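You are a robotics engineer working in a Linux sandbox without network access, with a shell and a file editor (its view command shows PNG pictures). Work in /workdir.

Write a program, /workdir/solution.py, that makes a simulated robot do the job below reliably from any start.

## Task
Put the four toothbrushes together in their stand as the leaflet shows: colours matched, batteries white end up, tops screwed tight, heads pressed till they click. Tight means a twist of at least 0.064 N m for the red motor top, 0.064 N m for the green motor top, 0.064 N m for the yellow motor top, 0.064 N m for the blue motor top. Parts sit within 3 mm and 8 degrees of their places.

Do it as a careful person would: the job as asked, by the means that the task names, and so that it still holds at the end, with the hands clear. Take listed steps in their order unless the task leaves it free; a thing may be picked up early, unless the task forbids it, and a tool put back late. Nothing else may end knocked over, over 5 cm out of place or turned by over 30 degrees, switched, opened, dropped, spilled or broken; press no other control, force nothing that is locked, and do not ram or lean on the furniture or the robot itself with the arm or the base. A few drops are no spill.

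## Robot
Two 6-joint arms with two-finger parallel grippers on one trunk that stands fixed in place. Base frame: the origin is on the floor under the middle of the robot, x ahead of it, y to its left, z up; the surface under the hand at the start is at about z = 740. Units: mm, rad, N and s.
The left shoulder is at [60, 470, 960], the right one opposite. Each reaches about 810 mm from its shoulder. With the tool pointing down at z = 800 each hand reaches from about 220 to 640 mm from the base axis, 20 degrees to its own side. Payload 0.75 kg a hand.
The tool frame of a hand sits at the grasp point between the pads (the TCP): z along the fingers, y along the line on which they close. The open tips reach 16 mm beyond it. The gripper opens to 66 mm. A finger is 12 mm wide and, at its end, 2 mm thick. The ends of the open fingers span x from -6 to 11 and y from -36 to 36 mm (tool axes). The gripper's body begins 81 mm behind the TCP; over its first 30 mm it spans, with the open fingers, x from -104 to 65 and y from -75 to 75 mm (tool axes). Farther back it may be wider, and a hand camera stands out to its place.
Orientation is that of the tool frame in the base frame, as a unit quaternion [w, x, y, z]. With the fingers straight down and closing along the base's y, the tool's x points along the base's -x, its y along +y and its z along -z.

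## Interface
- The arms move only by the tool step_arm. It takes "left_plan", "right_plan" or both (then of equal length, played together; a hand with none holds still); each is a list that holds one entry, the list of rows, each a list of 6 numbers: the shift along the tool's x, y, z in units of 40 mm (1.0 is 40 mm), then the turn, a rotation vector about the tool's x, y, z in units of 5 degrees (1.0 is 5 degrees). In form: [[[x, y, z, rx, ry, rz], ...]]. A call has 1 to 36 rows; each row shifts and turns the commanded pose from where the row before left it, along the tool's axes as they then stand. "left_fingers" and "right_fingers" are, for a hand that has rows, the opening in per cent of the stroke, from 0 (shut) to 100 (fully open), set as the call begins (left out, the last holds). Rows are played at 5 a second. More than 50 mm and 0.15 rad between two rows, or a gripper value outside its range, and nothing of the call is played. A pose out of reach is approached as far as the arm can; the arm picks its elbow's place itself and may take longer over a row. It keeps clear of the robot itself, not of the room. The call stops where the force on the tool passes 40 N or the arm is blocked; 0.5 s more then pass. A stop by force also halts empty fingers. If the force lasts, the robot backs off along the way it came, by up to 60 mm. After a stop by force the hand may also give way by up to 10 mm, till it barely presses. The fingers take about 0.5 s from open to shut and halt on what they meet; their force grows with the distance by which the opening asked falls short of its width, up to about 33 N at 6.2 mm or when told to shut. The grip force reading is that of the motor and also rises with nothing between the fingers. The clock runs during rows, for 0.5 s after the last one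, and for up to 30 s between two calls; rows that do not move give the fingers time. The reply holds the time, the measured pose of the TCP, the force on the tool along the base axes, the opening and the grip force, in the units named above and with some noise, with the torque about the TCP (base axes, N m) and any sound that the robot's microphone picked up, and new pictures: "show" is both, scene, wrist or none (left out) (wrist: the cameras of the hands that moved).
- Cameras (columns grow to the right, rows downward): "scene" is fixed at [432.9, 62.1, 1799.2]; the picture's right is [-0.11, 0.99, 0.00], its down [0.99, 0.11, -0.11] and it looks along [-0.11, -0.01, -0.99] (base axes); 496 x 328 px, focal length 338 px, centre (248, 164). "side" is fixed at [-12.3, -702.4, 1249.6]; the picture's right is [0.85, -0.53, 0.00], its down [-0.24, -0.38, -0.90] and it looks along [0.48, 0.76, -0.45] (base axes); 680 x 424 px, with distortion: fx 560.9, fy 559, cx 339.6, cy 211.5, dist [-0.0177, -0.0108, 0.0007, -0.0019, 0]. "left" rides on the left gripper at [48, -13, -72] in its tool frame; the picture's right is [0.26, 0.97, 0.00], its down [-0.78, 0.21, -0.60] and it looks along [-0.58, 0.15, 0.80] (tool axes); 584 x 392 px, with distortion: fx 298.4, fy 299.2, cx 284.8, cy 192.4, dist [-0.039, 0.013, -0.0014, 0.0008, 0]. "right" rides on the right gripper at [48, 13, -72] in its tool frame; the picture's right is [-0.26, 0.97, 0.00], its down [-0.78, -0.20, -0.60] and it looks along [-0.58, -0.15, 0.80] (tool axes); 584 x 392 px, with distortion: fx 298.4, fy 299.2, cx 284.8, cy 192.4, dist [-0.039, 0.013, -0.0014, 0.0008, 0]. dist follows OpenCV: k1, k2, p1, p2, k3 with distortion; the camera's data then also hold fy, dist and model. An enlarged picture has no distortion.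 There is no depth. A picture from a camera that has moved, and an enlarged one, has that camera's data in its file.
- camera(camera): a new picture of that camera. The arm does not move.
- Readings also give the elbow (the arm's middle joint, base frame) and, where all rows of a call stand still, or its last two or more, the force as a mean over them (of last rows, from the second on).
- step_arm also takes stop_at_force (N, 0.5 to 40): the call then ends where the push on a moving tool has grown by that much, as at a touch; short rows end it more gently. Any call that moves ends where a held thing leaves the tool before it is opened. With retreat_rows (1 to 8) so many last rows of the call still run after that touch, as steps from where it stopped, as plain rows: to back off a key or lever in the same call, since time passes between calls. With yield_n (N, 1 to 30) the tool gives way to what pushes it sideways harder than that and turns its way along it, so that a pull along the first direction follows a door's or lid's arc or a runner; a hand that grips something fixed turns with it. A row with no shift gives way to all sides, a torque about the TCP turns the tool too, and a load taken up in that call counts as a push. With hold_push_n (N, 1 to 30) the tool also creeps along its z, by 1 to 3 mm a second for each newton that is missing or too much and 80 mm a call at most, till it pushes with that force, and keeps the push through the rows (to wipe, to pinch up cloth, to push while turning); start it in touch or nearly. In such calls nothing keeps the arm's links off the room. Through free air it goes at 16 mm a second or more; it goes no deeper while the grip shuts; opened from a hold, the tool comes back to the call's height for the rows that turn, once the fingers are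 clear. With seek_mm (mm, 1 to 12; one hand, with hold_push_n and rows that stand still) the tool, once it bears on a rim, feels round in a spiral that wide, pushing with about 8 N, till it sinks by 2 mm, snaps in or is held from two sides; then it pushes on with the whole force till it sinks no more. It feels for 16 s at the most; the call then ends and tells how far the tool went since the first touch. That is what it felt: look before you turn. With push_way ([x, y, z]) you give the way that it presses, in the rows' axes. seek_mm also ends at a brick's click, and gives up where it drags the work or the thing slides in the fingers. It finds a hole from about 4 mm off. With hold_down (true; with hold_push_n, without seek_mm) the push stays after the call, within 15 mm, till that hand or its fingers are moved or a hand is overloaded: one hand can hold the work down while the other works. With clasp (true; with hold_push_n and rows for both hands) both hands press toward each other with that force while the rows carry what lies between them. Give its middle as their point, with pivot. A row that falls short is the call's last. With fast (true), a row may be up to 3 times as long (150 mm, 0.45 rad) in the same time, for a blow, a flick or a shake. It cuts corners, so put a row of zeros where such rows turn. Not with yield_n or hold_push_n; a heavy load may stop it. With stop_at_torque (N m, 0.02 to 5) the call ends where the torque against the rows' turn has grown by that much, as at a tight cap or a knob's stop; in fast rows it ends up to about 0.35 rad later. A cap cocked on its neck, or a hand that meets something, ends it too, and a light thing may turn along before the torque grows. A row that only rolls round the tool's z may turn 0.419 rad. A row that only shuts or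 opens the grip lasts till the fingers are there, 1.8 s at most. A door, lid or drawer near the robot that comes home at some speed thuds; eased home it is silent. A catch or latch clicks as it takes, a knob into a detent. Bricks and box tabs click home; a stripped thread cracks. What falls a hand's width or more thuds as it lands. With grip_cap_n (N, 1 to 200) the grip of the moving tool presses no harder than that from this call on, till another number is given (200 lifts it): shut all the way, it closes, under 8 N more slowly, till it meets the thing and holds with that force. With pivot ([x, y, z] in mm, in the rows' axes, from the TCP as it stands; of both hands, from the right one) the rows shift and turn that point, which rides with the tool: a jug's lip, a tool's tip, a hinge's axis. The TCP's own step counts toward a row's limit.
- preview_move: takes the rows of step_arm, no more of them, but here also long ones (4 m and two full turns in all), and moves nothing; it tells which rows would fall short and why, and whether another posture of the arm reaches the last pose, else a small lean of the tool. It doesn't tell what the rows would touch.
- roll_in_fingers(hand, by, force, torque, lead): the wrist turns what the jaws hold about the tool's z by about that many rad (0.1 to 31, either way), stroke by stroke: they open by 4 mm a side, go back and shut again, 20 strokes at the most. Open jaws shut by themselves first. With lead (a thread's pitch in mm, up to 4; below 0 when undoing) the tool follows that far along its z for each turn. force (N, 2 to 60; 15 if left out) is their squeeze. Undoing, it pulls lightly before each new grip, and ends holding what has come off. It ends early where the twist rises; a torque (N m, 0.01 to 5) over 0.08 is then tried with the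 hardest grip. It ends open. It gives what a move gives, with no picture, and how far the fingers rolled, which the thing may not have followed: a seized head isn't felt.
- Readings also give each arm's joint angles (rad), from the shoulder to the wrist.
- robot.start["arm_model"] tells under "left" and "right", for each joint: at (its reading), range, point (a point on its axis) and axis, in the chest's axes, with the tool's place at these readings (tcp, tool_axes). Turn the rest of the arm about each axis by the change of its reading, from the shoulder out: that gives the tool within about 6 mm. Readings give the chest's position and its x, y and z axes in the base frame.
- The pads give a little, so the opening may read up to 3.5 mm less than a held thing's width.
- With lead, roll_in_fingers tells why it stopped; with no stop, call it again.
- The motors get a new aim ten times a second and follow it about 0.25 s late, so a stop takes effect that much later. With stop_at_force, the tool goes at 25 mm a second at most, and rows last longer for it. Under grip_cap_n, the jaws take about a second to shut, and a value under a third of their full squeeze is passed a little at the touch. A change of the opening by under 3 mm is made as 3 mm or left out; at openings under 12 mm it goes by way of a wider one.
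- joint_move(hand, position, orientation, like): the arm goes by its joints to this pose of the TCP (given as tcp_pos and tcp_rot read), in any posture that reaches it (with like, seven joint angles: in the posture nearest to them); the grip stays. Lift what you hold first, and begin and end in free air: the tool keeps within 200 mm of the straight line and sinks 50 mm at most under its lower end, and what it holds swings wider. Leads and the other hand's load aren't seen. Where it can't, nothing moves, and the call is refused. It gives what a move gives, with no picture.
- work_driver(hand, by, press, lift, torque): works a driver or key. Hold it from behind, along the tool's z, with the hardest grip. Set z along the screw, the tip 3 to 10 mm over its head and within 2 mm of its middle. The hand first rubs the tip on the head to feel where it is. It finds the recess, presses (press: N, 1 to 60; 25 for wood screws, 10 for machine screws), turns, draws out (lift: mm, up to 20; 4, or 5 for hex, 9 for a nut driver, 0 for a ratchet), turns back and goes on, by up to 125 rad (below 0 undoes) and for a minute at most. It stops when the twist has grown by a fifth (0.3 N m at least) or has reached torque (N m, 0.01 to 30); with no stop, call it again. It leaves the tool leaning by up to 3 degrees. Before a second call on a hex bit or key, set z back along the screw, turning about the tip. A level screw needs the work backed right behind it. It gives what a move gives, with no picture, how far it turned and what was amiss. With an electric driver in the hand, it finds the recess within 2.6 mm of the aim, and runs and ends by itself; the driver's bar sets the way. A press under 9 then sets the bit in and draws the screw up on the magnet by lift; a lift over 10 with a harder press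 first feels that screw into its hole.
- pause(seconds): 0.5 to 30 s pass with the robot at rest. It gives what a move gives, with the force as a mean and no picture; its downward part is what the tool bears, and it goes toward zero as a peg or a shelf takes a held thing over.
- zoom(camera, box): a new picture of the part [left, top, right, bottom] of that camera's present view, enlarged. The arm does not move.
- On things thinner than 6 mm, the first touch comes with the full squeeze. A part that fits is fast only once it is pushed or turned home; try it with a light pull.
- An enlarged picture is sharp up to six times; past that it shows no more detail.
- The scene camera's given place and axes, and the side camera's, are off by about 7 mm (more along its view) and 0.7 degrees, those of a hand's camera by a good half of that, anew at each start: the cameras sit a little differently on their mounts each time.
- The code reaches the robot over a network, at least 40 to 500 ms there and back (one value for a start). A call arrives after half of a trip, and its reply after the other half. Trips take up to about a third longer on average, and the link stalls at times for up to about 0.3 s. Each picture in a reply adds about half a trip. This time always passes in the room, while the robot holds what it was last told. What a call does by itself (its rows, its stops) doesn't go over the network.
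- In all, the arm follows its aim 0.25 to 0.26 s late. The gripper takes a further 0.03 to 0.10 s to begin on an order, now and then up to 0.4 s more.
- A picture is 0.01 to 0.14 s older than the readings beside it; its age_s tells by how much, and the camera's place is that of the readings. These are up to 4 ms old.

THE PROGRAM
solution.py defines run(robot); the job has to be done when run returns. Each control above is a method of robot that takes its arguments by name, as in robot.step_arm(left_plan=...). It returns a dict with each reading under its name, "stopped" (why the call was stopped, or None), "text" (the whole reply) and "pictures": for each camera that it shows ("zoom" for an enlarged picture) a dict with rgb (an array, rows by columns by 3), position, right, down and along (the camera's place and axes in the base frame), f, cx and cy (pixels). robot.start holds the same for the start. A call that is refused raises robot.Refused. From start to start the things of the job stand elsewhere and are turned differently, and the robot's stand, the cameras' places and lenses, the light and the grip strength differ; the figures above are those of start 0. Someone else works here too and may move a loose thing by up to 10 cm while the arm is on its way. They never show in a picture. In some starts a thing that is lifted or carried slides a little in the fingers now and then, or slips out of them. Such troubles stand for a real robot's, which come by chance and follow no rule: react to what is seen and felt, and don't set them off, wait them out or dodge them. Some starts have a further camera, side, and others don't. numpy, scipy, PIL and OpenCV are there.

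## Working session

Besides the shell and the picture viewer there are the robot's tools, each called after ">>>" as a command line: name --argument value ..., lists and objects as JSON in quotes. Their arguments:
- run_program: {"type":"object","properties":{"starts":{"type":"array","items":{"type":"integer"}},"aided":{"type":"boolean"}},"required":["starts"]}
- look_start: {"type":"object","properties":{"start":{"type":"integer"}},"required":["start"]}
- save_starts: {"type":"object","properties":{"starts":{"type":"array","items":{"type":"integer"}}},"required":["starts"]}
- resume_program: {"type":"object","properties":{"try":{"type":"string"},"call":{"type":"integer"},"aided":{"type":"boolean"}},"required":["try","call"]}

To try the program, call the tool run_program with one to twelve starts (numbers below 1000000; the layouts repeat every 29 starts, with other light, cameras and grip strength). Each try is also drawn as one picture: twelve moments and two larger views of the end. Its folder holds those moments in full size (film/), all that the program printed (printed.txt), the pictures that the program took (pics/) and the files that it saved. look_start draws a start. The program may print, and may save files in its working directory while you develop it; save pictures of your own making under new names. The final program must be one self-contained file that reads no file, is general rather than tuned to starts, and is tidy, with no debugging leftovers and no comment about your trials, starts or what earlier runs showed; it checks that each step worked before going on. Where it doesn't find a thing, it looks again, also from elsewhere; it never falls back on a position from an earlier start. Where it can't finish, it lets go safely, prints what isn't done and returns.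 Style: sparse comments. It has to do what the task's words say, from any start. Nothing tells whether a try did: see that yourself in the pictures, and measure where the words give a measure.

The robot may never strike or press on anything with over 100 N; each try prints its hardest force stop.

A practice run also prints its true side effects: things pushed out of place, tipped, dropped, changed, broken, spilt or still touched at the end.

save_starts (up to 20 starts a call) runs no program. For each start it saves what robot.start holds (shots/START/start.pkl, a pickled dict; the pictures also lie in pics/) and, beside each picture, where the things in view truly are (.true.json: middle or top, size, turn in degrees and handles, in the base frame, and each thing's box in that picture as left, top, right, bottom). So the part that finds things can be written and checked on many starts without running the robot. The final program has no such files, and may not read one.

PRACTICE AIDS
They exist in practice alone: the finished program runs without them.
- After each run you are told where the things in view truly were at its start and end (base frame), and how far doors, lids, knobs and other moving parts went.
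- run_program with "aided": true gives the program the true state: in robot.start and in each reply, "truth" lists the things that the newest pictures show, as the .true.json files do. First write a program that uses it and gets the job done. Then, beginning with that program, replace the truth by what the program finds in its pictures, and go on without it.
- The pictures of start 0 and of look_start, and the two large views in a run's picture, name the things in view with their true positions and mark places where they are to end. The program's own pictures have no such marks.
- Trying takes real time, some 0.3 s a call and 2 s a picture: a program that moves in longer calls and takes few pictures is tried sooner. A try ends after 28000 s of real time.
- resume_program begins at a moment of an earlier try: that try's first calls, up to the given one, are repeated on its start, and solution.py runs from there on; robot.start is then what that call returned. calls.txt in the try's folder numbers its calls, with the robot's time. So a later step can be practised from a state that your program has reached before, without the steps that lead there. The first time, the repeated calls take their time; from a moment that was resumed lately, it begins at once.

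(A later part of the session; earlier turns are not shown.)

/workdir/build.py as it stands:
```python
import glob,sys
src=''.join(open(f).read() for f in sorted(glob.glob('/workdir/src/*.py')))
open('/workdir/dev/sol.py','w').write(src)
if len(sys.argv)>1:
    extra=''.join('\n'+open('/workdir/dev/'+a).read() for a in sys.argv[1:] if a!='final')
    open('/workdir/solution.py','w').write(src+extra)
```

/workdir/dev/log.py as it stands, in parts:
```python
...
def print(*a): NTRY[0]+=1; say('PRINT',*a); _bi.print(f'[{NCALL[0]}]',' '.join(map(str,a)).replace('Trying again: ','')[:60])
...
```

>>> run_program --starts '[103,190,219,161,45]' --aided true

```text
start 103: the program ran to its end; ended at 408 s after 161 calls; force stops 0; side effects: none; picture: runs/057_start103/film.png
truly, at the start (base frame, mm): red brush handle middle [638.0, 249.0, 780.0], turned -129.0 degrees; purple battery middle [382.0, 266.0, 775.0], turned 53.0 degrees; red name ring middle [375.0, 323.0, 754.0], turned -60.0 degrees; green brush handle middle [509.0, 388.0, 753.0], turned -177.0 degrees; purple battery middle [378.0, 54.0, 775.0], turned -103.0 degrees; green name ring middle [417.0, 244.0, 754.0], turned 0.0 degrees; yellow brush handle middle [513.0, -306.0, 790.0], turned 3.0 degrees; purple battery middle [469.0, -260.0, 775.0], turned 128.0 degrees; yellow name ring middle [399.0, -183.0, 754.0], turned 8.0 degrees; blue brush handle middle [572.0, -297.0, 790.0], turned -115.0 degrees; purple battery middle [343.0, -230.0, 765.0], turned -147.0 degrees; blue name ring middle [342.0, 70.0, 744.0], turned 26.0 degrees; red motor top middle [558.0, 347.0, 759.0], turned 159.0 degrees; white brush head middle [563.0, 183.0, 784.0], turned -90.0 degrees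; green motor top middle [662.0, 332.0, 753.0], turned 58.0 degrees; white brush head middle [563.0, 243.0, 784.0], turned -90.0 degrees
truly, at the end (base frame, mm): red brush handle middle [484.0, 101.0, 798.0], turned -146.0 degrees; purple battery middle [483.0, 100.0, 821.0], turned -165.0 degrees; red name ring middle [375.0, 323.0, 754.0], turned -60.0 degrees; green brush handle middle [483.0, 38.0, 798.0], turned 177.0 degrees; purple battery middle [378.0, 54.0, 775.0], turned -103.0 degrees; green name ring middle [417.0, 244.0, 754.0], turned 0.0 degrees; yellow brush handle middle [513.0, -306.0, 790.0], turned 3.0 degrees; purple battery middle [469.0, -260.0, 775.0], turned 128.0 degrees; yellow name ring middle [399.0, -183.0, 754.0], turned 8.0 degrees; blue brush handle middle [572.0, -297.0, 790.0], turned -115.0 degrees; purple battery middle [343.0, -230.0, 765.0], turned -147.0 degrees; blue name ring middle [342.0, 70.0, 744.0], turned 26.0 degrees; red motor top middle [484.0, 101.0, 874.0], turned 94.0 degrees; white brush head middle [564.0, 183.0, 784.0], turned -90.0 degrees; green motor top middle [662.0, 332.0, 753.0], turned 58.0 degrees; white brush head middle [563.0, 243.0, 784.0], turned -90.0 degrees
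[140] LIFT red top 0 0.94 864
[159] Stopped: short test.

start 190: the program ran to its end; ended at 355 s after 145 calls; force stops 0; side effects: none; picture: runs/057_start190/film.png
truly, at the start (base frame, mm): red brush handle middle [638.0, 249.0, 780.0], turned -129.0 degrees; purple battery middle [382.0, 266.0, 775.0], turned 53.0 degrees; red name ring middle [375.0, 323.0, 754.0], turned -60.0 degrees; green brush handle middle [509.0, 388.0, 753.0], turned -177.0 degrees; purple battery middle [378.0, 54.0, 775.0], turned -103.0 degrees; green name ring middle [417.0, 244.0, 754.0], turned 0.0 degrees; yellow brush handle middle [513.0, -306.0, 790.0], turned 3.0 degrees; purple battery middle [469.0, -260.0, 775.0], turned 128.0 degrees; yellow name ring middle [399.0, -183.0, 754.0], turned 8.0 degrees; blue brush handle middle [572.0, -297.0, 790.0], turned -115.0 degrees; purple battery middle [343.0, -230.0, 765.0], turned -147.0 degrees; blue name ring middle [342.0, 70.0, 744.0], turned 26.0 degrees; red motor top middle [558.0, 347.0, 759.0], turned 159.0 degrees; white brush head middle [563.0, 183.0, 784.0], turned -90.0 degrees; green motor top middle [662.0, 332.0, 753.0], turned 58.0 degrees; white brush head middle [563.0, 243.0, 784.0], turned -90.0 degrees
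truly, at the end (base frame, mm): red brush handle middle [483.0, 101.0, 798.0], turned -145.0 degrees; purple battery middle [483.0, 101.0, 821.0], turned 170.0 degrees; red name ring middle [375.0, 323.0, 754.0], turned -60.0 degrees; green brush handle middle [482.0, 38.0, 798.0], turned 172.0 degrees; purple battery middle [378.0, 54.0, 775.0], turned -103.0 degrees; green name ring middle [417.0, 244.0, 754.0], turned 0.0 degrees; yellow brush handle middle [513.0, -306.0, 790.0], turned 3.0 degrees; purple battery middle [469.0, -260.0, 775.0], turned 128.0 degrees; yellow name ring middle [399.0, -183.0, 754.0], turned 8.0 degrees; blue brush handle middle [572.0, -297.0, 790.0], turned -115.0 degrees; purple battery middle [343.0, -230.0, 765.0], turned -147.0 degrees; blue name ring middle [342.0, 70.0, 744.0], turned 26.0 degrees; red motor top middle [483.0, 101.0, 874.0], turned 97.0 degrees; white brush head middle [563.0, 183.0, 784.0], turned -90.0 degrees; green motor top middle [662.0, 332.0, 753.0], turned 58.0 degrees; white brush head middle [563.0, 243.0, 784.0], turned -90.0 degrees
[125] LIFT red top 0 0.94 873
[143] Stopped: short test.

start 219: the program ran to its end; ended at 515 s after 180 calls; force stops 0; side effects: none; picture: runs/057_start219/film.png
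truly, at the start (base frame, mm): red brush handle middle [638.0, 249.0, 780.0], turned -129.0 degrees; purple battery middle [382.0, 266.0, 775.0], turned 53.0 degrees; red name ring middle [375.0, 323.0, 754.0], turned -61.0 degrees; green brush handle middle [509.0, 388.0, 753.0], turned -177.0 degrees; purple battery middle [378.0, 54.0, 775.0], turned -104.0 degrees; green name ring middle [417.0, 244.0, 754.0], turned -1.0 degrees; yellow brush handle middle [513.0, -306.0, 790.0], turned 3.0 degrees; purple battery middle [469.0, -260.0, 775.0], turned 128.0 degrees; yellow name ring middle [399.0, -183.0, 754.0], turned 8.0 degrees; blue brush handle middle [572.0, -297.0, 790.0], turned -115.0 degrees; purple battery middle [343.0, -230.0, 765.0], turned -147.0 degrees; blue name ring middle [342.0, 70.0, 744.0], turned 26.0 degrees; red motor top middle [558.0, 346.0, 759.0], turned 159.0 degrees; white brush head middle [563.0, 183.0, 784.0], turned -90.0 degrees; green motor top middle [662.0, 332.0, 753.0], turned 58.0 degrees; white brush head middle [563.0, 243.0, 784.0], turned -90.0 degrees
truly, at the end (base frame, mm): red brush handle middle [483.0, 101.0, 798.0], turned -147.0 degrees; purple battery middle [484.0, 101.0, 821.0], turned -170.0 degrees; red name ring middle [375.0, 323.0, 754.0], turned -61.0 degrees; green brush handle middle [483.0, 38.0, 798.0], turned -169.0 degrees; purple battery middle [378.0, 54.0, 775.0], turned -104.0 degrees; green name ring middle [417.0, 244.0, 754.0], turned -1.0 degrees; yellow brush handle middle [513.0, -306.0, 790.0], turned 3.0 degrees; purple battery middle [469.0, -260.0, 775.0], turned 128.0 degrees; yellow name ring middle [399.0, -183.0, 754.0], turned 8.0 degrees; blue brush handle middle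 [572.0, -297.0, 790.0], turned -115.0 degrees; purple battery middle [343.0, -230.0, 765.0], turned -147.0 degrees; blue name ring middle [342.0, 70.0, 744.0], turned 26.0 degrees; red motor top middle [483.0, 101.0, 874.0], turned 125.0 degrees; white brush head middle [564.0, 183.0, 784.0], turned -90.0 degrees; green motor top middle [662.0, 332.0, 753.0], turned 58.0 degrees; white brush head middle [564.0, 243.0, 784.0], turned -90.0 degrees
[125] stopped in row 3 (left hand): the held thing left the tool; 
[160] LIFT red top 8 0.95 869
[178] Stopped: short test.

start 161: the program ran to its end; ended at 399 s after 144 calls; force stops 0; side effects: none; picture: runs/057_start161/film.png
truly, at the start (base frame, mm): red brush handle middle [638.0, 249.0, 780.0], turned -129.0 degrees; purple battery middle [382.0, 266.0, 775.0], turned 53.0 degrees; red name ring middle [375.0, 323.0, 754.0], turned -61.0 degrees; green brush handle middle [509.0, 388.0, 753.0], turned -177.0 degrees; purple battery middle [378.0, 54.0, 775.0], turned -104.0 degrees; green name ring middle [417.0, 244.0, 754.0], turned -1.0 degrees; yellow brush handle middle [513.0, -306.0, 790.0], turned 3.0 degrees; purple battery middle [469.0, -260.0, 775.0], turned 128.0 degrees; yellow name ring middle [399.0, -183.0, 754.0], turned 8.0 degrees; blue brush handle middle [572.0, -297.0, 790.0], turned -115.0 degrees; purple battery middle [343.0, -230.0, 765.0], turned -147.0 degrees; blue name ring middle [342.0, 70.0, 744.0], turned 26.0 degrees; red motor top middle [558.0, 346.0, 759.0], turned 159.0 degrees; white brush head middle [563.0, 183.0, 784.0], turned -90.0 degrees; green motor top middle [662.0, 332.0, 753.0], turned 58.0 degrees; white brush head middle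 [563.0, 243.0, 784.0], turned -90.0 degrees
truly, at the end (base frame, mm): red brush handle middle [483.0, 100.0, 798.0], turned -147.0 degrees; purple battery middle [484.0, 100.0, 821.0], turned -172.0 degrees; red name ring middle [375.0, 323.0, 754.0], turned -61.0 degrees; green brush handle middle [484.0, 38.0, 798.0], turned -168.0 degrees; purple battery middle [378.0, 54.0, 775.0], turned -104.0 degrees; green name ring middle [417.0, 244.0, 754.0], turned -1.0 degrees; yellow brush handle middle [513.0, -306.0, 790.0], turned 3.0 degrees; purple battery middle [469.0, -260.0, 775.0], turned 128.0 degrees; yellow name ring middle [399.0, -183.0, 754.0], turned 8.0 degrees; blue brush handle middle [572.0, -297.0, 790.0], turned -115.0 degrees; purple battery middle [343.0, -230.0, 765.0], turned -147.0 degrees; blue name ring middle [342.0, 70.0, 744.0], turned 26.0 degrees; red motor top middle [483.0, 100.0, 874.0], turned 94.0 degrees; white brush head middle [564.0, 183.0, 784.0], turned -90.0 degrees; green motor top middle [662.0, 332.0, 753.0], turned 58.0 degrees; white brush head middle [564.0, 243.0, 784.0], turned -90.0 degrees
[124] LIFT red top 8 0.93 864
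[142] Stopped: short test.

start 45: the program ran to its end; ended at 390 s after 146 calls; force stops 0; side effects: none; picture: runs/057_start45/film.png
truly, at the start (base frame, mm): red brush handle middle [638.0, 249.0, 780.0], turned -129.0 degrees; purple battery middle [382.0, 266.0, 775.0], turned 53.0 degrees; red name ring middle [375.0, 323.0, 754.0], turned -60.0 degrees; green brush handle middle [509.0, 388.0, 753.0], turned -177.0 degrees; purple battery middle [378.0, 54.0, 775.0], turned -103.0 degrees; green name ring middle [417.0, 244.0, 754.0], turned 0.0 degrees; yellow brush handle middle [513.0, -306.0, 790.0], turned 3.0 degrees; purple battery middle [469.0, -260.0, 775.0], turned 128.0 degrees; yellow name ring middle [399.0, -183.0, 754.0], turned 8.0 degrees; blue brush handle middle [572.0, -297.0, 790.0], turned -115.0 degrees; purple battery middle [343.0, -230.0, 765.0], turned -147.0 degrees; blue name ring middle [342.0, 70.0, 744.0], turned 26.0 degrees; red motor top middle [558.0, 347.0, 759.0], turned 159.0 degrees; white brush head middle [563.0, 183.0, 784.0], turned -90.0 degrees; green motor top middle [662.0, 332.0, 753.0], turned 58.0 degrees; white brush head middle [563.0, 243.0, 784.0], turned -90.0 degrees
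truly, at the end (base frame, mm): red brush handle middle [483.0, 101.0, 798.0], turned -147.0 degrees; purple battery middle [483.0, 101.0, 821.0], turned -174.0 degrees; red name ring middle [375.0, 323.0, 754.0], turned -60.0 degrees; green brush handle middle [483.0, 39.0, 798.0], turned -175.0 degrees; purple battery middle [378.0, 54.0, 775.0], turned -103.0 degrees; green name ring middle [417.0, 244.0, 754.0], turned 0.0 degrees; yellow brush handle middle [513.0, -306.0, 790.0], turned 3.0 degrees; purple battery middle [469.0, -260.0, 775.0], turned 128.0 degrees; yellow name ring middle [399.0, -183.0, 754.0], turned 8.0 degrees; blue brush handle middle [572.0, -297.0, 790.0], turned -115.0 degrees; purple battery middle [343.0, -230.0, 765.0], turned -147.0 degrees; blue name ring middle [342.0, 70.0, 744.0], turned 26.0 degrees; red motor top middle [483.0, 101.0, 874.0], turned 95.0 degrees; white brush head middle [563.0, 183.0, 784.0], turned -90.0 degrees; green motor top middle [662.0, 332.0, 753.0], turned 58.0 degrees; white brush head middle [563.0, 243.0, 784.0], turned -90.0 degrees
[126] LIFT red top 0 0.94 865
[144] Stopped: short test.
```

```bash
cd /workdir && python3 build.py final && cp solution.py tmp/final_058.py && cp -r src tmp/src_058; ./lv 057_start219 118 162 | grep -v " view \|settle" | cut -c1-220 | head -30; sed -n 123,127p runs/057_start219/calls.txt | cut -c1-200
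```

```text
[118 332s]  measure red top True moved [-2.8  5.3  3.3] tilt 81 nudge [ 0.   0.  -0.8] [0.46, 0.79, 0.17, 0.23, 0.14, 0.15, 0.5, 0.06] TRUE [558.0, 346.0, 758.0] t82 y159.0
[118 332s]  plan red top left cost 6.33 take -60 give -60 open 34.00 tip s 33.50 
[123 343s]  closed 24.50 27.80
[125 347s]  > ['stopped in row 3 (left hand): the held thing left the tool; the commanded pose is now the measured one']
[125 347s]  !! mount stopped in row 3 (left hand): the held thing left the tool; the commanded pose is now the measured one
[125 347s] PRINT Trying again: stopped in row 3 (left hand): the held thing left the tool; the commanded pose is now the measured one.
[125 347s] let_go
[126 348s] === MOUNT top red brush
[126 348s]  survey
[148 408s]  found 17 of 17 blue top[ 511 -165  790]t0 yellow top[ 634 -290  753]t90 green top[669 334 754]t89 red top[559 346 758]t87 blue handle[ 578 -296  790]t0 yellow handle[ 519 -305  790]t0 battery[ 475 -
[148 408s]  plan red top left cost 8.79 take -80 give -80 open 34.00 tip s 35.78 
[150 447s]  measure red top True moved [-2.8 -3.7  2.6] tilt 78 nudge [ 0.   0.  -1.5] [0.85, 0.11, 0.09, 0.28, 0.14, 0.85, 0.38, 0.85] TRUE [549.0, 340.0, 761.0] t79 y164.0
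[150 447s]  plan red top left cost 7.58 take -60 give -60 open 34.00 tip s 33.50 
[152 454s]  measure red top True moved [ 0.7 -0.3  0. ] tilt 78 nudge [ 0.   0.  -1.2] [0.11, 0.12, 0.78, 0.21, 0.24, 0.35, 0.78, 0.63] TRUE [549.0, 340.0, 761.0] t79 y164.0
[152 454s]  plan red top left cost 7.12 take -60 give -60 open 34.00 tip s 33.50 
[156 463s]  closed 24.50 27.70
[160 472s]  PRINT LIFT red top 8 0.95 869
[161 472s]  insert
[162 476s]   offer
[162 476s]    draw way [0.7 0.7 0. ] lean 7.00
123 342.9 s step_arm
124 344.6 s step_arm
125 346.7 s step_arm
126 348.3 s step_arm
127 353.1 s step_arm
```

>>> run_program --starts '[200,201,202,203,204,205,206,207,208,209,210,248]'

```text
start 200: the program ran to its end; ended at 2253 s after 943 calls; force stops 0; side effects: none; picture: runs/058_start200/film.png
truly, at the start (base frame, mm): red brush handle middle [543.0, 323.0, 790.0], turned -1.0 degrees; purple battery middle [372.0, -112.0, 775.0], turned 150.0 degrees; red name ring middle [388.0, 161.0, 754.0], turned -41.0 degrees; green brush handle middle [509.0, 228.0, 790.0], turned -10.0 degrees; purple battery middle [461.0, 326.0, 775.0], turned -45.0 degrees; green name ring middle [418.0, 199.0, 754.0], turned -33.0 degrees; yellow brush handle middle [505.0, -227.0, 790.0], turned -90.0 degrees; purple battery middle [360.0, -159.0, 775.0], turned 169.0 degrees; yellow name ring middle [359.0, -284.0, 754.0], turned -87.0 degrees; blue brush handle middle [541.0, -295.0, 790.0], turned 92.0 degrees; purple battery middle [327.0, -89.0, 747.0], turned -88.0 degrees; blue name ring middle [369.0, 45.0, 754.0], turned -179.0 degrees; red motor top middle [645.0, 319.0, 753.0], turned 44.0 degrees; white brush head middle [563.0, 183.0, 784.0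], turned -90.0 degrees; green motor top middle [505.0, 183.0, 790.0], turned -90.0 degrees; white brush head middle [563.0, 243.0, 784.0], turned -90.0 degrees
truly, at the end (base frame, mm): red brush handle middle [485.0, 102.0, 798.0], turned -169.0 degrees; purple battery middle [485.0, -24.0, 821.0], turned -39.0 degrees; red name ring middle [486.0, 102.0, 889.0], turned 30.0 degrees; green brush handle middle [486.0, 39.0, 798.0], turned -123.0 degrees; purple battery middle [485.0, 103.0, 821.0], turned -142.0 degrees; green name ring middle [486.0, 39.0, 889.0], turned -121.0 degrees; yellow brush handle middle [485.0, -23.0, 798.0], turned 167.0 degrees; purple battery middle [484.0, -85.0, 821.0], turned -23.0 degrees; yellow name ring middle [485.0, -24.0, 889.0], turned 155.0 degrees; blue brush handle middle [484.0, -85.0, 798.0], turned -8.0 degrees; purple battery middle [486.0, 39.0, 821.0], turned 47.0 degrees; blue name ring middle [485.0, -85.0, 889.0], turned 169.0 degrees; red motor top middle [485.0, 102.0, 868.0], turned -140.0 degrees; white brush head middle [484.0, 39.0, 927.0], turned -90.0 degrees; green motor top middle [486.0, 39.0, 868.0], turned -157.0 degrees; white brush head middle [484.0, 102.0, 927.0], turned -90.0 degrees
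All four toothbrushes are put together.

start 201: the program ran to its end; ended at 2049 s after 858 calls; force stops 0; side effects: none; picture: runs/058_start201/film.png
truly, at the start (base frame, mm): red brush handle middle [472.0, 296.0, 790.0], turned 109.0 degrees; purple battery middle [349.0, 107.0, 775.0], turned 148.0 degrees; red name ring middle [356.0, 389.0, 749.0], turned -94.0 degrees; green brush handle middle [585.0, 320.0, 780.0], turned 92.0 degrees; purple battery middle [394.0, 335.0, 775.0], turned 107.0 degrees; green name ring middle [308.0, 378.0, 754.0], turned 151.0 degrees; yellow brush handle middle [455.0, -177.0, 790.0], turned -90.0 degrees; purple battery middle [363.0, -216.0, 775.0], turned -133.0 degrees; yellow name ring middle [329.0, -229.0, 754.0], turned -98.0 degrees; blue brush handle middle [461.0, -258.0, 790.0], turned 108.0 degrees; purple battery middle [324.0, -111.0, 775.0], turned -117.0 degrees; blue name ring middle [375.0, -261.0, 754.0], turned 58.0 degrees; red motor top middle [601.0, 384.0, 753.0], turned 123.0 degrees; white brush head middle [513.0, 233.0, 784.0], turned -90.0 degrees; green motor top middle [465.0, 248.0, 763.0], turned 123.0 degrees; white brush head middle [513.0, 293.0, 784.0], turned -90.0 degrees
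truly, at the end (base frame, mm): red brush handle middle [437.0, 152.0, 798.0], turned -62.0 degrees; purple battery middle [435.0, 92.0, 821.0], turned 12.0 degrees; red name ring middle [437.0, 152.0, 889.0], turned 150.0 degrees; green brush handle middle [435.0, 91.0, 798.0], turned -123.0 degrees; purple battery middle [437.0, 151.0, 821.0], turned -58.0 degrees; green name ring middle [435.0, 91.0, 889.0], turned -62.0 degrees; yellow brush handle middle [437.0, 28.0, 798.0], turned -36.0 degrees; purple battery middle [436.0, -33.0, 821.0], turned -91.0 degrees; yellow name ring middle [436.0, 28.0, 889.0], turned 29.0 degrees; blue brush handle middle [436.0, -33.0, 798.0], turned 112.0 degrees; purple battery middle [437.0, 28.0, 821.0], turned 26.0 degrees; blue name ring middle [436.0, -33.0, 889.0], turned -77.0 degrees; red motor top middle [437.0, 152.0, 868.0], turned -68.0 degrees; white brush head middle [434.0, 91.0, 928.0], turned -87.0 degrees; green motor top middle [435.0, 91.0, 868.0], turned 72.0 degrees; white brush head middle [435.0, 152.0, 927.0], turned -89.0 degrees
All four toothbrushes are put together.

start 202: the program ran to its end; ended at 2035 s after 894 calls; force stops 0; side effects: none; picture: runs/058_start202/film.png
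truly, at the start (base frame, mm): red brush handle middle [520.0, 243.0, 790.0], turned -62.0 degrees; purple battery middle [326.0, 310.0, 747.0], turned 90.0 degrees; red name ring middle [448.0, 218.0, 754.0], turned 118.0 degrees; green brush handle middle [655.0, 291.0, 780.0], turned 179.0 degrees; purple battery middle [388.0, 10.0, 775.0], turned -7.0 degrees; green name ring middle [401.0, 90.0, 754.0], turned 134.0 degrees; yellow brush handle middle [505.0, -227.0, 790.0], turned -90.0 degrees; purple battery middle [393.0, 53.0, 775.0], turned -61.0 degrees; yellow name ring middle [392.0, -30.0, 754.0], turned 63.0 degrees; blue brush handle middle [614.0, -294.0, 780.0], turned 49.0 degrees; purple battery middle [374.0, -240.0, 775.0], turned 80.0 degrees; blue name ring middle [393.0, -296.0, 754.0], turned 104.0 degrees; red motor top middle [531.0, 321.0, 763.0], turned -19.0 degrees; white brush head middle [563.0, 183.0, 784.0], turned -90.0 degrees; green motor top middle [505.0, 183.0, 790.0], turned -90.0 degrees; white brush head middle [563.0, 243.0, 784.0], turned -90.0 degrees
truly, at the end (base frame, mm): red brush handle middle [485.0, 104.0, 798.0], turned 129.0 degrees; red name ring middle [485.0, 104.0, 889.0], turned 2.0 degrees; green brush handle middle [485.0, 42.0, 798.0], turned 9.0 degrees; purple battery middle [486.0, -21.0, 821.0], turned -100.0 degrees; green name ring middle [485.0, 41.0, 889.0], turned 52.0 degrees; yellow brush handle middle [486.0, -21.0, 798.0], turned -166.0 degrees; purple battery middle [485.0, 42.0, 821.0], turned -141.0 degrees; yellow name ring middle [486.0, -20.0, 889.0], turned 120.0 degrees; blue brush handle middle [486.0, -82.0, 798.0], turned -57.0 degrees; purple battery middle [486.0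, -82.0, 821.0], turned 120.0 degrees; blue name ring middle [487.0, -81.0, 889.0], turned -27.0 degrees; red motor top middle [485.0, 104.0, 868.0], turned 50.0 degrees; white brush head middle [483.0, 42.0, 927.0], turned -91.0 degrees; green motor top middle [485.0, 42.0, 868.0], turned 129.0 degrees; white brush head middle [483.0, 104.0, 928.0], turned -90.0 degrees; yellow motor top middle [486.0, -21.0, 868.0], turned 105.0 degrees
All four toothbrushes are put together.

start 203: the program ran to its end; ended at 2022 s after 856 calls; force stops 0; side effects: none; picture: runs/058_start203/film.png
truly, at the start (base frame, mm): red brush handle middle [608.0, 299.0, 780.0], turned 82.0 degrees; purple battery middle [399.0, 305.0, 775.0], turned 27.0 degrees; red name ring middle [344.0, 148.0, 754.0], turned -23.0 degrees; green brush handle middle [510.0, 325.0, 790.0], turned -52.0 degrees; purple battery middle [350.0, 21.0, 775.0], turned 140.0 degrees; green name ring middle [347.0, 319.0, 754.0], turned 96.0 degrees; yellow brush handle middle [451.0, -252.0, 790.0], turned 2.0 degrees; purple battery middle [407.0, -212.0, 775.0], turned 81.0 degrees; yellow name ring middle [308.0, -177.0, 754.0], turned 86.0 degrees; blue brush handle middle [589.0, -293.0, 780.0], turned -51.0 degrees; purple battery middle [315.0, 66.0, 775.0], turned -60.0 degrees; blue name ring middle [345.0, -204.0, 754.0], turned 136.0 degrees; red motor top middle [540.0, 276.0, 763.0], turned -84.0 degrees; white brush head middle [513.0, 183.0, 784.0], turned -90.0 degrees; green motor top middle [624.0, 259.0, 753.0], turned 42.0 degrees; white brush head middle [513.0, 243.0, 784.0], turned -90.0 degrees
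truly, at the end (base frame, mm): red brush handle middle [435.0, 102.0, 798.0], turned -61.0 degrees; purple battery middle [435.0, 101.0, 821.0], turned -91.0 degrees; red name ring middle [435.0, 101.0, 889.0], turned -70.0 degrees; green brush handle middle [435.0, 41.0, 798.0], turned 55.0 degrees; purple battery middle [434.0, -22.0, 821.0], turned 23.0 degrees; green name ring middle [434.0, 41.0, 889.0], turned 177.0 degrees; yellow brush handle middle [435.0, -22.0, 798.0], turned 55.0 degrees; purple battery middle [434.0, -83.0, 821.0], turned -24.0 degrees; yellow name ring middle [435.0, -23.0, 889.0], turned -138.0 degrees; blue brush handle middle [434.0, -84.0, 798.0], turned -135.0 degrees; purple battery middle [435.0, 41.0, 821.0], turned 34.0 degrees; blue name ring middle [434.0, -83.0, 889.0], turned 60.0 degrees; red motor top middle [435.0, 102.0, 868.0], turned -16.0 degrees; white brush head middle [434.0, 41.0, 928.0], turned -90.0 degrees; green motor top middle [435.0, 41.0, 868.0], turned 152.0 degrees; white brush head middle [433.0, 102.0, 927.0], turned -90.0 degrees
Trying again: the green ring is not where it was.
All four toothbrushes are put together.

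start 204: the program ran to its end; ended at 2666 s after 1046 calls; force stops 0; side effects: none; picture: runs/058_start204/film.png
truly, at the start (base frame, mm): red brush handle middle [498.0, 380.0, 753.0], turned 4.0 degrees; purple battery middle [324.0, 37.0, 747.0], turned 89.0 degrees; red name ring middle [492.0, 204.0, 754.0], turned 157.0 degrees; green brush handle middle [576.0, 293.0, 790.0], turned -52.0 degrees; purple battery middle [346.0, 168.0, 765.0], turned 32.0 degrees; green name ring middle [462.0, 297.0, 754.0], turned 63.0 degrees; yellow brush handle middle [632.0, -300.0, 780.0], turned -44.0 degrees; purple battery middle [389.0, -25.0, 775.0], turned -143.0 degrees; yellow name ring middle [346.0, -60.0, 744.0], turned -91.0 degrees; blue brush handle middle [526.0, -302.0, 790.0], turned 180.0 degrees; purple battery middle [326.0, -202.0, 747.0], turned 92.0 degrees; blue name ring middle [466.0, -201.0, 754.0], turned -90.0 degrees; red motor top middle [636.0, 314.0, 753.0], turned 135.0 degrees; white brush head middle [563.0, 183.0, 784.0], turned -90.0 degrees; green motor top middle [640.0, 258.0, 753.0], turned -59.0 degrees; white brush head middle [563.0, 243.0, 784.0], turned -90.0 degrees
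truly, at the end (base frame, mm): red brush handle middle [487.0, 102.0, 798.0], turned -122.0 degrees; purple battery middle [486.0, 39.0, 821.0], turned 124.0 degrees; red name ring middle [487.0, 101.0, 889.0], turned 145.0 degrees; green brush handle middle [486.0, 39.0, 798.0], turned -173.0 degrees; purple battery middle [488.0, 102.0, 821.0], turned 147.0 degrees; green name ring middle [486.0, 40.0, 889.0], turned 157.0 degrees; yellow brush handle middle [487.0, -24.0, 798.0], turned 169.0 degrees; purple battery middle [487.0, -24.0, 821.0], turned 15.0 degrees; yellow name ring middle [487.0, -23.0, 889.0], turned -42.0 degrees; blue brush handle middle [486.0, -86.0, 798.0], turned 79.0 degrees; purple battery middle [486.0, -86.0, 821.0], turned 80.0 degrees; blue name ring middle [486.0, -85.0, 889.0], turned 27.0 degrees; red motor top middle [487.0, 102.0, 868.0], turned 53.0 degrees; white brush head middle [485.0, 39.0, 927.0], turned -90.0 degrees; green motor top middle [486.0, 39.0, 868.0], turned 46.0 degrees; white brush head middle [486.0, 102.0, 927.0], turned -89.0 degrees
Trying again: the battery is not where it was.
All four toothbrushes are put together.

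start 205: the program ran to its end; ended at 2307 s after 876 calls; force stops 0; side effects: none; picture: runs/058_start205/film.png
truly, at the start (base frame, mm): red brush handle middle [521.0, 360.0, 790.0], turned 94.0 degrees; purple battery middle [388.0, 392.0, 765.0], turned 10.0 degrees; red name ring middle [316.0, 172.0, 754.0], turned 32.0 degrees; green brush handle middle [476.0, 307.0, 790.0], turned -101.0 degrees; purple battery middle [349.0, 279.0, 775.0], turned 162.0 degrees; green name ring middle [430.0, 392.0, 744.0], turned -71.0 degrees; yellow brush handle middle [476.0, -116.0, 790.0], turned -81.0 degrees; purple battery middle [327.0, 21.0, 775.0], turned -50.0 degrees; yellow name ring middle [278.0, -105.0, 744.0], turned -167.0 degrees; blue brush handle middle [455.0, -237.0, 790.0], turned -90.0 degrees; purple battery middle [360.0, -228.0, 775.0], turned -136.0 degrees; blue name ring middle [357.0, -184.0, 754.0], turned 80.0 degrees; red motor top middle [577.0, 341.0, 753.0], turned -63.0 degrees; white brush head middle [513.0, 233.0, 784.0], turned -90.0 degrees; green motor top middle [455.0, 233.0, 790.0], turned -90.0 degrees; white brush head middle [513.0, 293.0, 784.0], turned -90.0 degrees
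truly, at the end (base frame, mm): red brush handle middle [435.0, 153.0, 798.0], turned -72.0 degrees; purple battery middle [435.0, 153.0, 821.0], turned -145.0 degrees; red name ring middle [435.0, 153.0, 889.0], turned 40.0 degrees; green brush handle middle [435.0, 90.0, 798.0], turned 86.0 degrees; purple battery middle [435.0, 91.0, 821.0], turned 9.0 degrees; green name ring middle [435.0, 91.0, 889.0], turned -34.0 degrees; yellow brush handle middle [435.0, 28.0, 798.0], turned -124.0 degrees; purple battery middle [435.0, 28.0, 821.0], turned -164.0 degrees; yellow name ring middle [434.0, 28.0, 889.0], turned 86.0 degrees; blue brush handle middle [433.0, -33.0, 798.0], turned 66.0 degrees; purple battery middle [433.0, -33.0, 821.0], turned -37.0 degrees; blue name ring middle [433.0, -33.0, 889.0], turned -59.0 degrees; red motor top middle [435.0, 153.0, 868.0], turned 68.0 degrees; white brush head middle [433.0, 90.0, 927.0], turned -90.0 degrees; green motor top middle [435.0, 90.0, 868.0], turned -142.0 degrees; white brush head middle [433.0, 153.0, 927.0], turned -91.0 degrees
All four toothbrushes are put together.

start 206: the program ran to its end; ended at 2009 s after 871 calls; force stops 1, the hardest at 40 N; side effects: none; picture: runs/058_start206/film.png
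truly, at the start (base frame, mm): red brush handle middle [455.0, 343.0, 790.0], turned -90.0 degrees; purple battery middle [346.0, 374.0, 775.0], turned 90.0 degrees; red name ring middle [306.0, 343.0, 754.0], turned -113.0 degrees; green brush handle middle [454.0, 285.0, 790.0], turned 59.0 degrees; purple battery middle [296.0, 426.0, 765.0], turned -155.0 degrees; green name ring middle [291.0, 230.0, 744.0], turned 134.0 degrees; yellow brush handle middle [457.0, -69.0, 790.0], turned 52.0 degrees; purple battery middle [331.0, 81.0, 775.0], turned -116.0 degrees; yellow name ring middle [352.0, 29.0, 754.0], turned 133.0 degrees; blue brush handle middle [455.0, -187.0, 790.0], turned -90.0 degrees; purple battery middle [365.0, -214.0, 775.0], turned 41.0 degrees; blue name ring middle [323.0, -10.0, 754.0], turned 140.0 degrees; red motor top middle [610.0, 367.0, 753.0], turned 62.0 degrees; white brush head middle [513.0, 283.0, 784.0], turned -90.0 degrees; green motor top middle [497.0, 391.0, 763.0], turned -100.0 degrees; white brush head middle [513.0, 343.0, 784.0], turned -90.0 degrees
truly, at the end (base frame, mm): red brush handle middle [434.0, 202.0, 798.0], turned 150.0 degrees; purple battery middle [436.0, 141.0, 821.0], turned -52.0 degrees; red name ring middle [434.0, 202.0, 889.0], turned -28.0 degrees; green brush handle middle [436.0, 141.0, 798.0], turned -109.0 degrees; purple battery middle [434.0, 202.0, 821.0], turned 52.0 degrees; green name ring middle [436.0, 141.0, 889.0], turned 98.0 degrees; yellow brush handle middle [435.0, 79.0, 798.0], turned -89.0 degrees; purple battery middle [435.0, 80.0, 821.0], turned 119.0 degrees; yellow name ring middle [435.0, 79.0, 889.0], turned 48.0 degrees; blue brush handle middle [436.0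, 17.0, 798.0], turned 94.0 degrees; purple battery middle [437.0, 17.0, 821.0], turned 175.0 degrees; blue name ring middle [437.0, 17.0, 889.0], turned 90.0 degrees; red motor top middle [434.0, 202.0, 868.0], turned 74.0 degrees; white brush head middle [434.0, 141.0, 927.0], turned -90.0 degrees; green motor top middle [436.0, 141.0, 868.0], turned 64.0 degrees; white brush head middle [433.0, 202.0, 927.0], turned -90.0 degrees
Trying again: stopped in row 5 (right hand): the force on the tool passed its limit at 40 N (the readings are from after the stop); the commanded pose is now the measured one.
All four toothbrushes are put together.

start 207: the program ran to its end; ended at 1981 s after 826 calls; force stops 0; side effects: none; picture: runs/058_start207/film.png
truly, at the start (base frame, mm): red brush handle middle [517.0, 376.0, 790.0], turned -95.0 degrees; purple battery middle [421.0, 340.0, 775.0], turned 165.0 degrees; red name ring middle [352.0, 398.0, 744.0], turned -148.0 degrees; green brush handle middle [455.0, 353.0, 790.0], turned -90.0 degrees; purple battery middle [293.0, -37.0, 765.0], turned -101.0 degrees; green name ring middle [409.0, 391.0, 749.0], turned 118.0 degrees; yellow brush handle middle [455.0, -132.0, 790.0], turned 0.0 degrees; purple battery middle [370.0, -279.0, 765.0], turned 122.0 degrees; yellow name ring middle [387.0, -206.0, 754.0], turned 79.0 degrees; blue brush handle middle [608.0, -185.0, 780.0], turned 78.0 degrees; purple battery middle [350.0, -103.0, 775.0], turned -55.0 degrees; blue name ring middle [294.0, 14.0, 744.0], turned 106.0 degrees; red motor top middle [585.0, 337.0, 753.0], turned 66.0 degrees; white brush head middle [513.0, 233.0, 784.0], turned -90.0 degrees; green motor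 top middle [512.0, 334.0, 763.0], turned 126.0 degrees; white brush head middle [513.0, 293.0, 784.0], turned -90.0 degrees
truly, at the end (base frame, mm): red brush handle middle [436.0, 151.0, 798.0], turned 26.0 degrees; purple battery middle [436.0, 151.0, 821.0], turned 31.0 degrees; red name ring middle [436.0, 152.0, 889.0], turned -88.0 degrees; green brush handle middle [436.0, 90.0, 798.0], turned 67.0 degrees; purple battery middle [436.0, 90.0, 821.0], turned -153.0 degrees; green name ring middle [436.0, 91.0, 889.0], turned -3.0 degrees; yellow brush handle middle [436.0, 27.0, 798.0], turned -15.0 degrees; purple battery middle [436.0, -34.0, 821.0], turned 160.0 degrees; yellow name ring middle [436.0, 27.0, 889.0], turned -20.0 degrees; blue brush handle middle [436.0, -34.0, 798.0], turned -53.0 degrees; purple battery middle [436.0, 27.0, 821.0], turned 119.0 degrees; blue name ring middle [436.0, -33.0, 889.0], turned 158.0 degrees; red motor top middle [436.0, 151.0, 868.0], turned -42.0 degrees; white brush head middle [434.0, 90.0, 928.0], turned -90.0 degrees; green motor top middle [436.0, 90.0, 868.0], turned 76.0 degrees; white brush head middle [434.0, 151.0, 928.0], turned -89.0 degrees
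All four toothbrushes are put together.

start 208: the program ran to its end; ended at 1845 s after 799 calls; force stops 0; side effects: none; picture: runs/058_start208/film.png
truly, at the start (base frame, mm): red brush handle middle [455.0, 293.0, 790.0], turned -90.0 degrees; purple battery middle [390.0, 351.0, 775.0], turned 71.0 degrees; green brush handle middle [584.0, 336.0, 780.0], turned 56.0 degrees; purple battery middle [355.0, 275.0, 775.0], turned -173.0 degrees; yellow brush handle middle [568.0, -181.0, 780.0], turned -109.0 degrees; purple battery middle [338.0, -2.0, 775.0], turned -130.0 degrees; yellow name ring middle [413.0, -185.0, 754.0], turned -3.0 degrees; blue brush handle middle [594.0, -229.0, 780.0], turned 161.0 degrees; purple battery middle [421.0, -230.0, 775.0], turned 78.0 degrees; blue name ring middle [398.0, -278.0, 744.0], turned -32.0 degrees; red motor top middle [486.0, 422.0, 753.0], turned 89.0 degrees; white brush head middle [513.0, 233.0, 784.0], turned -90.0 degrees; green motor top middle [455.0, 233.0, 790.0], turned -90.0 degrees; white brush head middle [513.0, 293.0, 784.0], turned -90.0 degrees; yellow motor top middle [462.0, -227.0, 763.0], turned -145.0 degrees; white brush head middle [514.0, -117.0, 784.0], turned -90.0 degrees
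truly, at the end (base frame, mm): purple battery middle [435.0, 151.0, 821.0], turned -46.0 degrees; red name ring middle [435.0, 152.0, 889.0], turned 93.0 degrees; green brush handle middle [435.0, 90.0, 798.0], turned -146.0 degrees; purple battery middle [435.0, 90.0, 821.0], turned 47.0 degrees; green name ring middle [435.0, 90.0, 889.0], turned -163.0 degrees; yellow brush handle middle [435.0, 28.0, 798.0], turned -125.0 degrees; yellow name ring middle [436.0, 28.0, 889.0], turned -100.0 degrees; blue brush handle middle [435.0, -34.0, 798.0], turned 24.0 degrees; purple battery middle [435.0, -34.0, 821.0], turned -153.0 degrees; blue name ring middle [435.0, -35.0, 889.0], turned -67.0 degrees; red motor top middle [435.0, 151.0, 868.0], turned -134.0 degrees; white brush head middle [433.0, 90.0, 927.0], turned -91.0 degrees; green motor top middle [435.0, 90.0, 868.0], turned -148.0 degrees; white brush head middle [434.0, 151.0, 928.0], turned -89.0 degrees; yellow motor top middle [435.0, 28.0, 868.0], turned 89.0 degrees; white brush head middle [433.0, 28.0, 927.0], turned -90.0 degrees
All four toothbrushes are put together.

start 209: the program ran to its end; ended at 2254 s after 957 calls; force stops 0; side effects: none; picture: runs/058_start209/film.png
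truly, at the start (base frame, mm): red brush handle middle [613.0, 262.0, 780.0], turned 166.0 degrees; purple battery middle [362.0, -53.0, 775.0], turned -99.0 degrees; red name ring middle [439.0, 298.0, 754.0], turned -101.0 degrees; green brush handle middle [526.0, 297.0, 790.0], turned -123.0 degrees; purple battery middle [387.0, 176.0, 775.0], turned 63.0 degrees; green name ring middle [439.0, 340.0, 749.0], turned 25.0 degrees; yellow brush handle middle [637.0, -286.0, 780.0], turned -45.0 degrees; purple battery middle [363.0, -11.0, 775.0], turned -97.0 degrees; yellow name ring middle [360.0, -225.0, 754.0], turned -55.0 degrees; blue brush handle middle [505.0, -287.0, 790.0], turned -90.0 degrees; purple battery middle [321.0, 17.0, 747.0], turned 93.0 degrees; blue name ring middle [488.0, -241.0, 754.0], turned -140.0 degrees; red motor top middle [614.0, 313.0, 753.0], turned -87.0 degrees; white brush head middle [563.0, 183.0, 784.0], turned -90.0 degrees; green motor top middle [504.0, 194.0, 763.0], turned 93.0 degrees; white brush head middle [563.0, 243.0, 784.0], turned -90.0 degrees
truly, at the end (base frame, mm): red brush handle middle [486.0, 101.0, 798.0], turned -5.0 degrees; purple battery middle [486.0, -85.0, 821.0], turned 80.0 degrees; red name ring middle [487.0, 101.0, 889.0], turned 27.0 degrees; green brush handle middle [486.0, 40.0, 798.0], turned 69.0 degrees; purple battery middle [487.0, 101.0, 821.0], turned -15.0 degrees; green name ring middle [485.0, 40.0, 889.0], turned -96.0 degrees; yellow brush handle middle [486.0, -22.0, 798.0], turned -90.0 degrees; purple battery middle [486.0, -22.0, 821.0], turned 95.0 degrees; yellow name ring middle [486.0, -22.0, 889.0], turned 178.0 degrees; blue brush handle middle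 [486.0, -85.0, 798.0], turned 157.0 degrees; purple battery middle [486.0, 40.0, 821.0], turned 60.0 degrees; blue name ring middle [486.0, -85.0, 889.0], turned -50.0 degrees; red motor top middle [486.0, 101.0, 868.0], turned 53.0 degrees; white brush head middle [484.0, 40.0, 927.0], turned -90.0 degrees; green motor top middle [486.0, 40.0, 868.0], turned 69.0 degrees; white brush head middle [485.0, 101.0, 927.0], turned -90.0 degrees
All four toothbrushes are put together.

start 210: the program ran to its end; ended at 2152 s after 805 calls; force stops 0; side effects: none; picture: runs/058_start210/film.png
truly, at the start (base frame, mm): red brush handle middle [405.0, 343.0, 790.0], turned -90.0 degrees; purple battery middle [263.0, 353.0, 775.0], turned 102.0 degrees; red name ring middle [284.0, 196.0, 754.0], turned 152.0 degrees; green brush handle middle [373.0, 493.0, 753.0], turned -176.0 degrees; purple battery middle [334.0, 313.0, 775.0], turned 28.0 degrees; green name ring middle [256.0, 267.0, 754.0], turned -47.0 degrees; yellow brush handle middle [422.0, -112.0, 790.0], turned -73.0 degrees; purple battery middle [269.0, -224.0, 765.0], turned 34.0 degrees; yellow name ring middle [353.0, -229.0, 744.0], turned -71.0 degrees; blue brush handle middle [527.0, -159.0, 780.0], turned 139.0 degrees; purple battery middle [370.0, -158.0, 775.0], turned 88.0 degrees; blue name ring middle [288.0, 43.0, 754.0], turned -69.0 degrees; red motor top middle [438.0, 402.0, 763.0], turned 118.0 degrees; white brush head middle [463.0, 283.0, 784.0], turned -90.0 degrees; green motor top middle [538.0, 376.0, 753.0], turned 139.0 degrees; white brush head middle [463.0, 343.0, 784.0], turned -90.0 degrees
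truly, at the end (base frame, mm): red brush handle middle [384.0, 203.0, 798.0], turned 128.0 degrees; purple battery middle [384.0, 204.0, 821.0], turned -59.0 degrees; red name ring middle [383.0, 203.0, 889.0], turned -107.0 degrees; green brush handle middle [385.0, 142.0, 798.0], turned 5.0 degrees; purple battery middle [385.0, 142.0, 821.0], turned -107.0 degrees; green name ring middle [385.0, 142.0, 889.0], turned 105.0 degrees; yellow brush handle middle [385.0, 80.0, 798.0], turned -105.0 degrees; purple battery middle [386.0, 18.0, 821.0], turned 148.0 degrees; yellow name ring middle [386.0, 80.0, 889.0], turned -120.0 degrees; blue brush handle middle [385.0, 18.0, 798.0], turned 28.0 degrees; purple battery middle [385.0, 80.0, 821.0], turned -127.0 degrees; blue name ring middle [385.0, 19.0, 889.0], turned 64.0 degrees; red motor top middle [384.0, 203.0, 868.0], turned 62.0 degrees; white brush head middle [383.0, 142.0, 928.0], turned -89.0 degrees; green motor top middle [385.0, 142.0, 868.0], turned 76.0 degrees; white brush head middle [382.0, 203.0, 927.0], turned -90.0 degrees
All four toothbrushes are put together.

start 248: the program ran to its end; ended at 2308 s after 1006 calls; force stops 0; side effects: none; picture: runs/058_start248/film.png
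truly, at the start (base frame, mm): red brush handle middle [638.0, 249.0, 780.0], turned -129.0 degrees; purple battery middle [382.0, 266.0, 775.0], turned 53.0 degrees; red name ring middle [375.0, 323.0, 754.0], turned -60.0 degrees; green brush handle middle [509.0, 388.0, 753.0], turned -177.0 degrees; purple battery middle [378.0, 54.0, 775.0], turned -103.0 degrees; green name ring middle [417.0, 244.0, 754.0], turned 0.0 degrees; yellow brush handle middle [513.0, -306.0, 790.0], turned 3.0 degrees; purple battery middle [469.0, -260.0, 775.0], turned 128.0 degrees; yellow name ring middle [399.0, -183.0, 754.0], turned 8.0 degrees; blue brush handle middle [572.0, -297.0, 790.0], turned -115.0 degrees; purple battery middle [343.0, -230.0, 765.0], turned -147.0 degrees; blue name ring middle [342.0, 70.0, 744.0], turned 26.0 degrees; red motor top middle [558.0, 347.0, 759.0], turned 159.0 degrees; white brush head middle [563.0, 183.0, 784.0], turned -90.0 degrees; green motor top middle [662.0, 332.0, 753.0], turned 58.0 degrees; white brush head middle [563.0, 243.0, 784.0], turned -90.0 degrees
truly, at the end (base frame, mm): red brush handle middle [486.0, 103.0, 798.0], turned 135.0 degrees; purple battery middle [486.0, 103.0, 821.0], turned -178.0 degrees; red name ring middle [486.0, 103.0, 889.0], turned 132.0 degrees; green brush handle middle [485.0, 41.0, 798.0], turned 68.0 degrees; purple battery middle [485.0, 41.0, 821.0], turned -147.0 degrees; green name ring middle [486.0, 41.0, 889.0], turned -102.0 degrees; yellow brush handle middle [485.0, -22.0, 798.0], turned 59.0 degrees; purple battery middle [485.0, -83.0, 821.0], turned 124.0 degrees; yellow name ring middle [485.0, -22.0, 889.0], turned -48.0 degrees; blue brush handle middle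 [485.0, -83.0, 798.0], turned 155.0 degrees; purple battery middle [485.0, -22.0, 821.0], turned -84.0 degrees; blue name ring middle [485.0, -83.0, 889.0], turned 39.0 degrees; red motor top middle [486.0, 103.0, 868.0], turned 15.0 degrees; white brush head middle [484.0, 41.0, 927.0], turned -91.0 degrees; green motor top middle [485.0, 41.0, 868.0], turned 69.0 degrees; white brush head middle [484.0, 103.0, 928.0], turned -90.0 degrees
All four toothbrushes are put together.
```

```bash
cd /workdir && ls runs/058_start206/film runs/058_start206; cat runs/058_start206/printed.txt; grep -n -i "stop" runs/058_start206/calls.txt | head; head -5 runs/058_start206/calls.txt; ls runs/058_start206/pics | wc -l; ls dev tmp | head -100; python3 -c "
import cv2,glob
for f in sorted(glob.glob('runs/058_start206/film/*.png'))[-3:]: print(f,cv2.imread(f).shape)
print(cv2.imread('runs/058_start206/film.png').shape)"
```

```text
runs/058_start206:
calls.txt
film
film.png
pics
printed.txt
solution.py

runs/058_start206/film:
00_0s.png
01_54s.png
02_97s.png
03_190s.png
04_324s.png
05_456s.png
06_717s.png
07_936s.png
08_1158s.png
09_1428s.png
10_1669s.png
11_2009s.png
Trying again: stopped in row 5 (right hand): the force on the tool passed its limit at 40 N (the readings are from after the stop); the commanded pose is now the measured one.
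All four toothbrushes are put together.
1 1.9 s step_arm
2 7.0 s step_arm
3 7.2 s camera
4 7.3 s zoom
5 8.8 s zoom
442
dev:
__pycache__
ba.py
draws.py
draws2.py
e1.py
e2.py
e3.py
e4.py
e5.py
e6.py
e7.py
e8.py
e9.py
err.py
exp.py
foot.py
fv.py
hs.py
kfit.py
kin.py
lag.py
lag2.py
lean.py
log.py
names.py
one.py
p1.py
recal.py
replay.py
rm.py
rt.py
shape.py
short.py
sol.py
stat.py
stiff.py
sv.py
svt.py
tight.py
tops.py
util.py
vis0.py
yaws.py

tmp:
a.py
a0.png
a1.png
a1.py
a10.png
a11.png
a12.png
a2.png
a3.png
a4.png
a5.png
a7.png
a9.png
b.py
b0.png
b1.py
b10.png
b11.png
b12.png
b2.py
b3.png
b3.py
b4.png
b5.png
b7.png
b9.png
bend.py
c132.py
c132b.py
c16_rtop_t82_0.png
c16_rtop_t82_2.png
c18_rring_t180_0.png
c18_rring_t180_2.png
c20_gring_t51_0.png
c20_gring_t51_2.png
c20_gtop_t83_3.png
c20_gtop_t83_4.png
c21_rtop_t105_0.png
c21_rtop_t105_1.png
c21_yring_t90_2.png
c21_yring_t90_4.png
c22_rtop_t103_0.png
c22_rtop_t103_1.png
c25_yring_t90_0.png
c25_yring_t90_2.png
c2_yring_t180_0.png
c2_yring_t180_2.png
c8_rring_t90_0.png
c8_rring_t90_2.png
cache.py
cal.pkl
cal.py
cl.py
cl1.py
runs/058_start206/film/09_1428s.png (400, 640, 3)
runs/058_start206/film/10_1669s.png (400, 640, 3)
runs/058_start206/film/11_2009s.png (400, 640, 3)
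(1000, 1280, 3)
```

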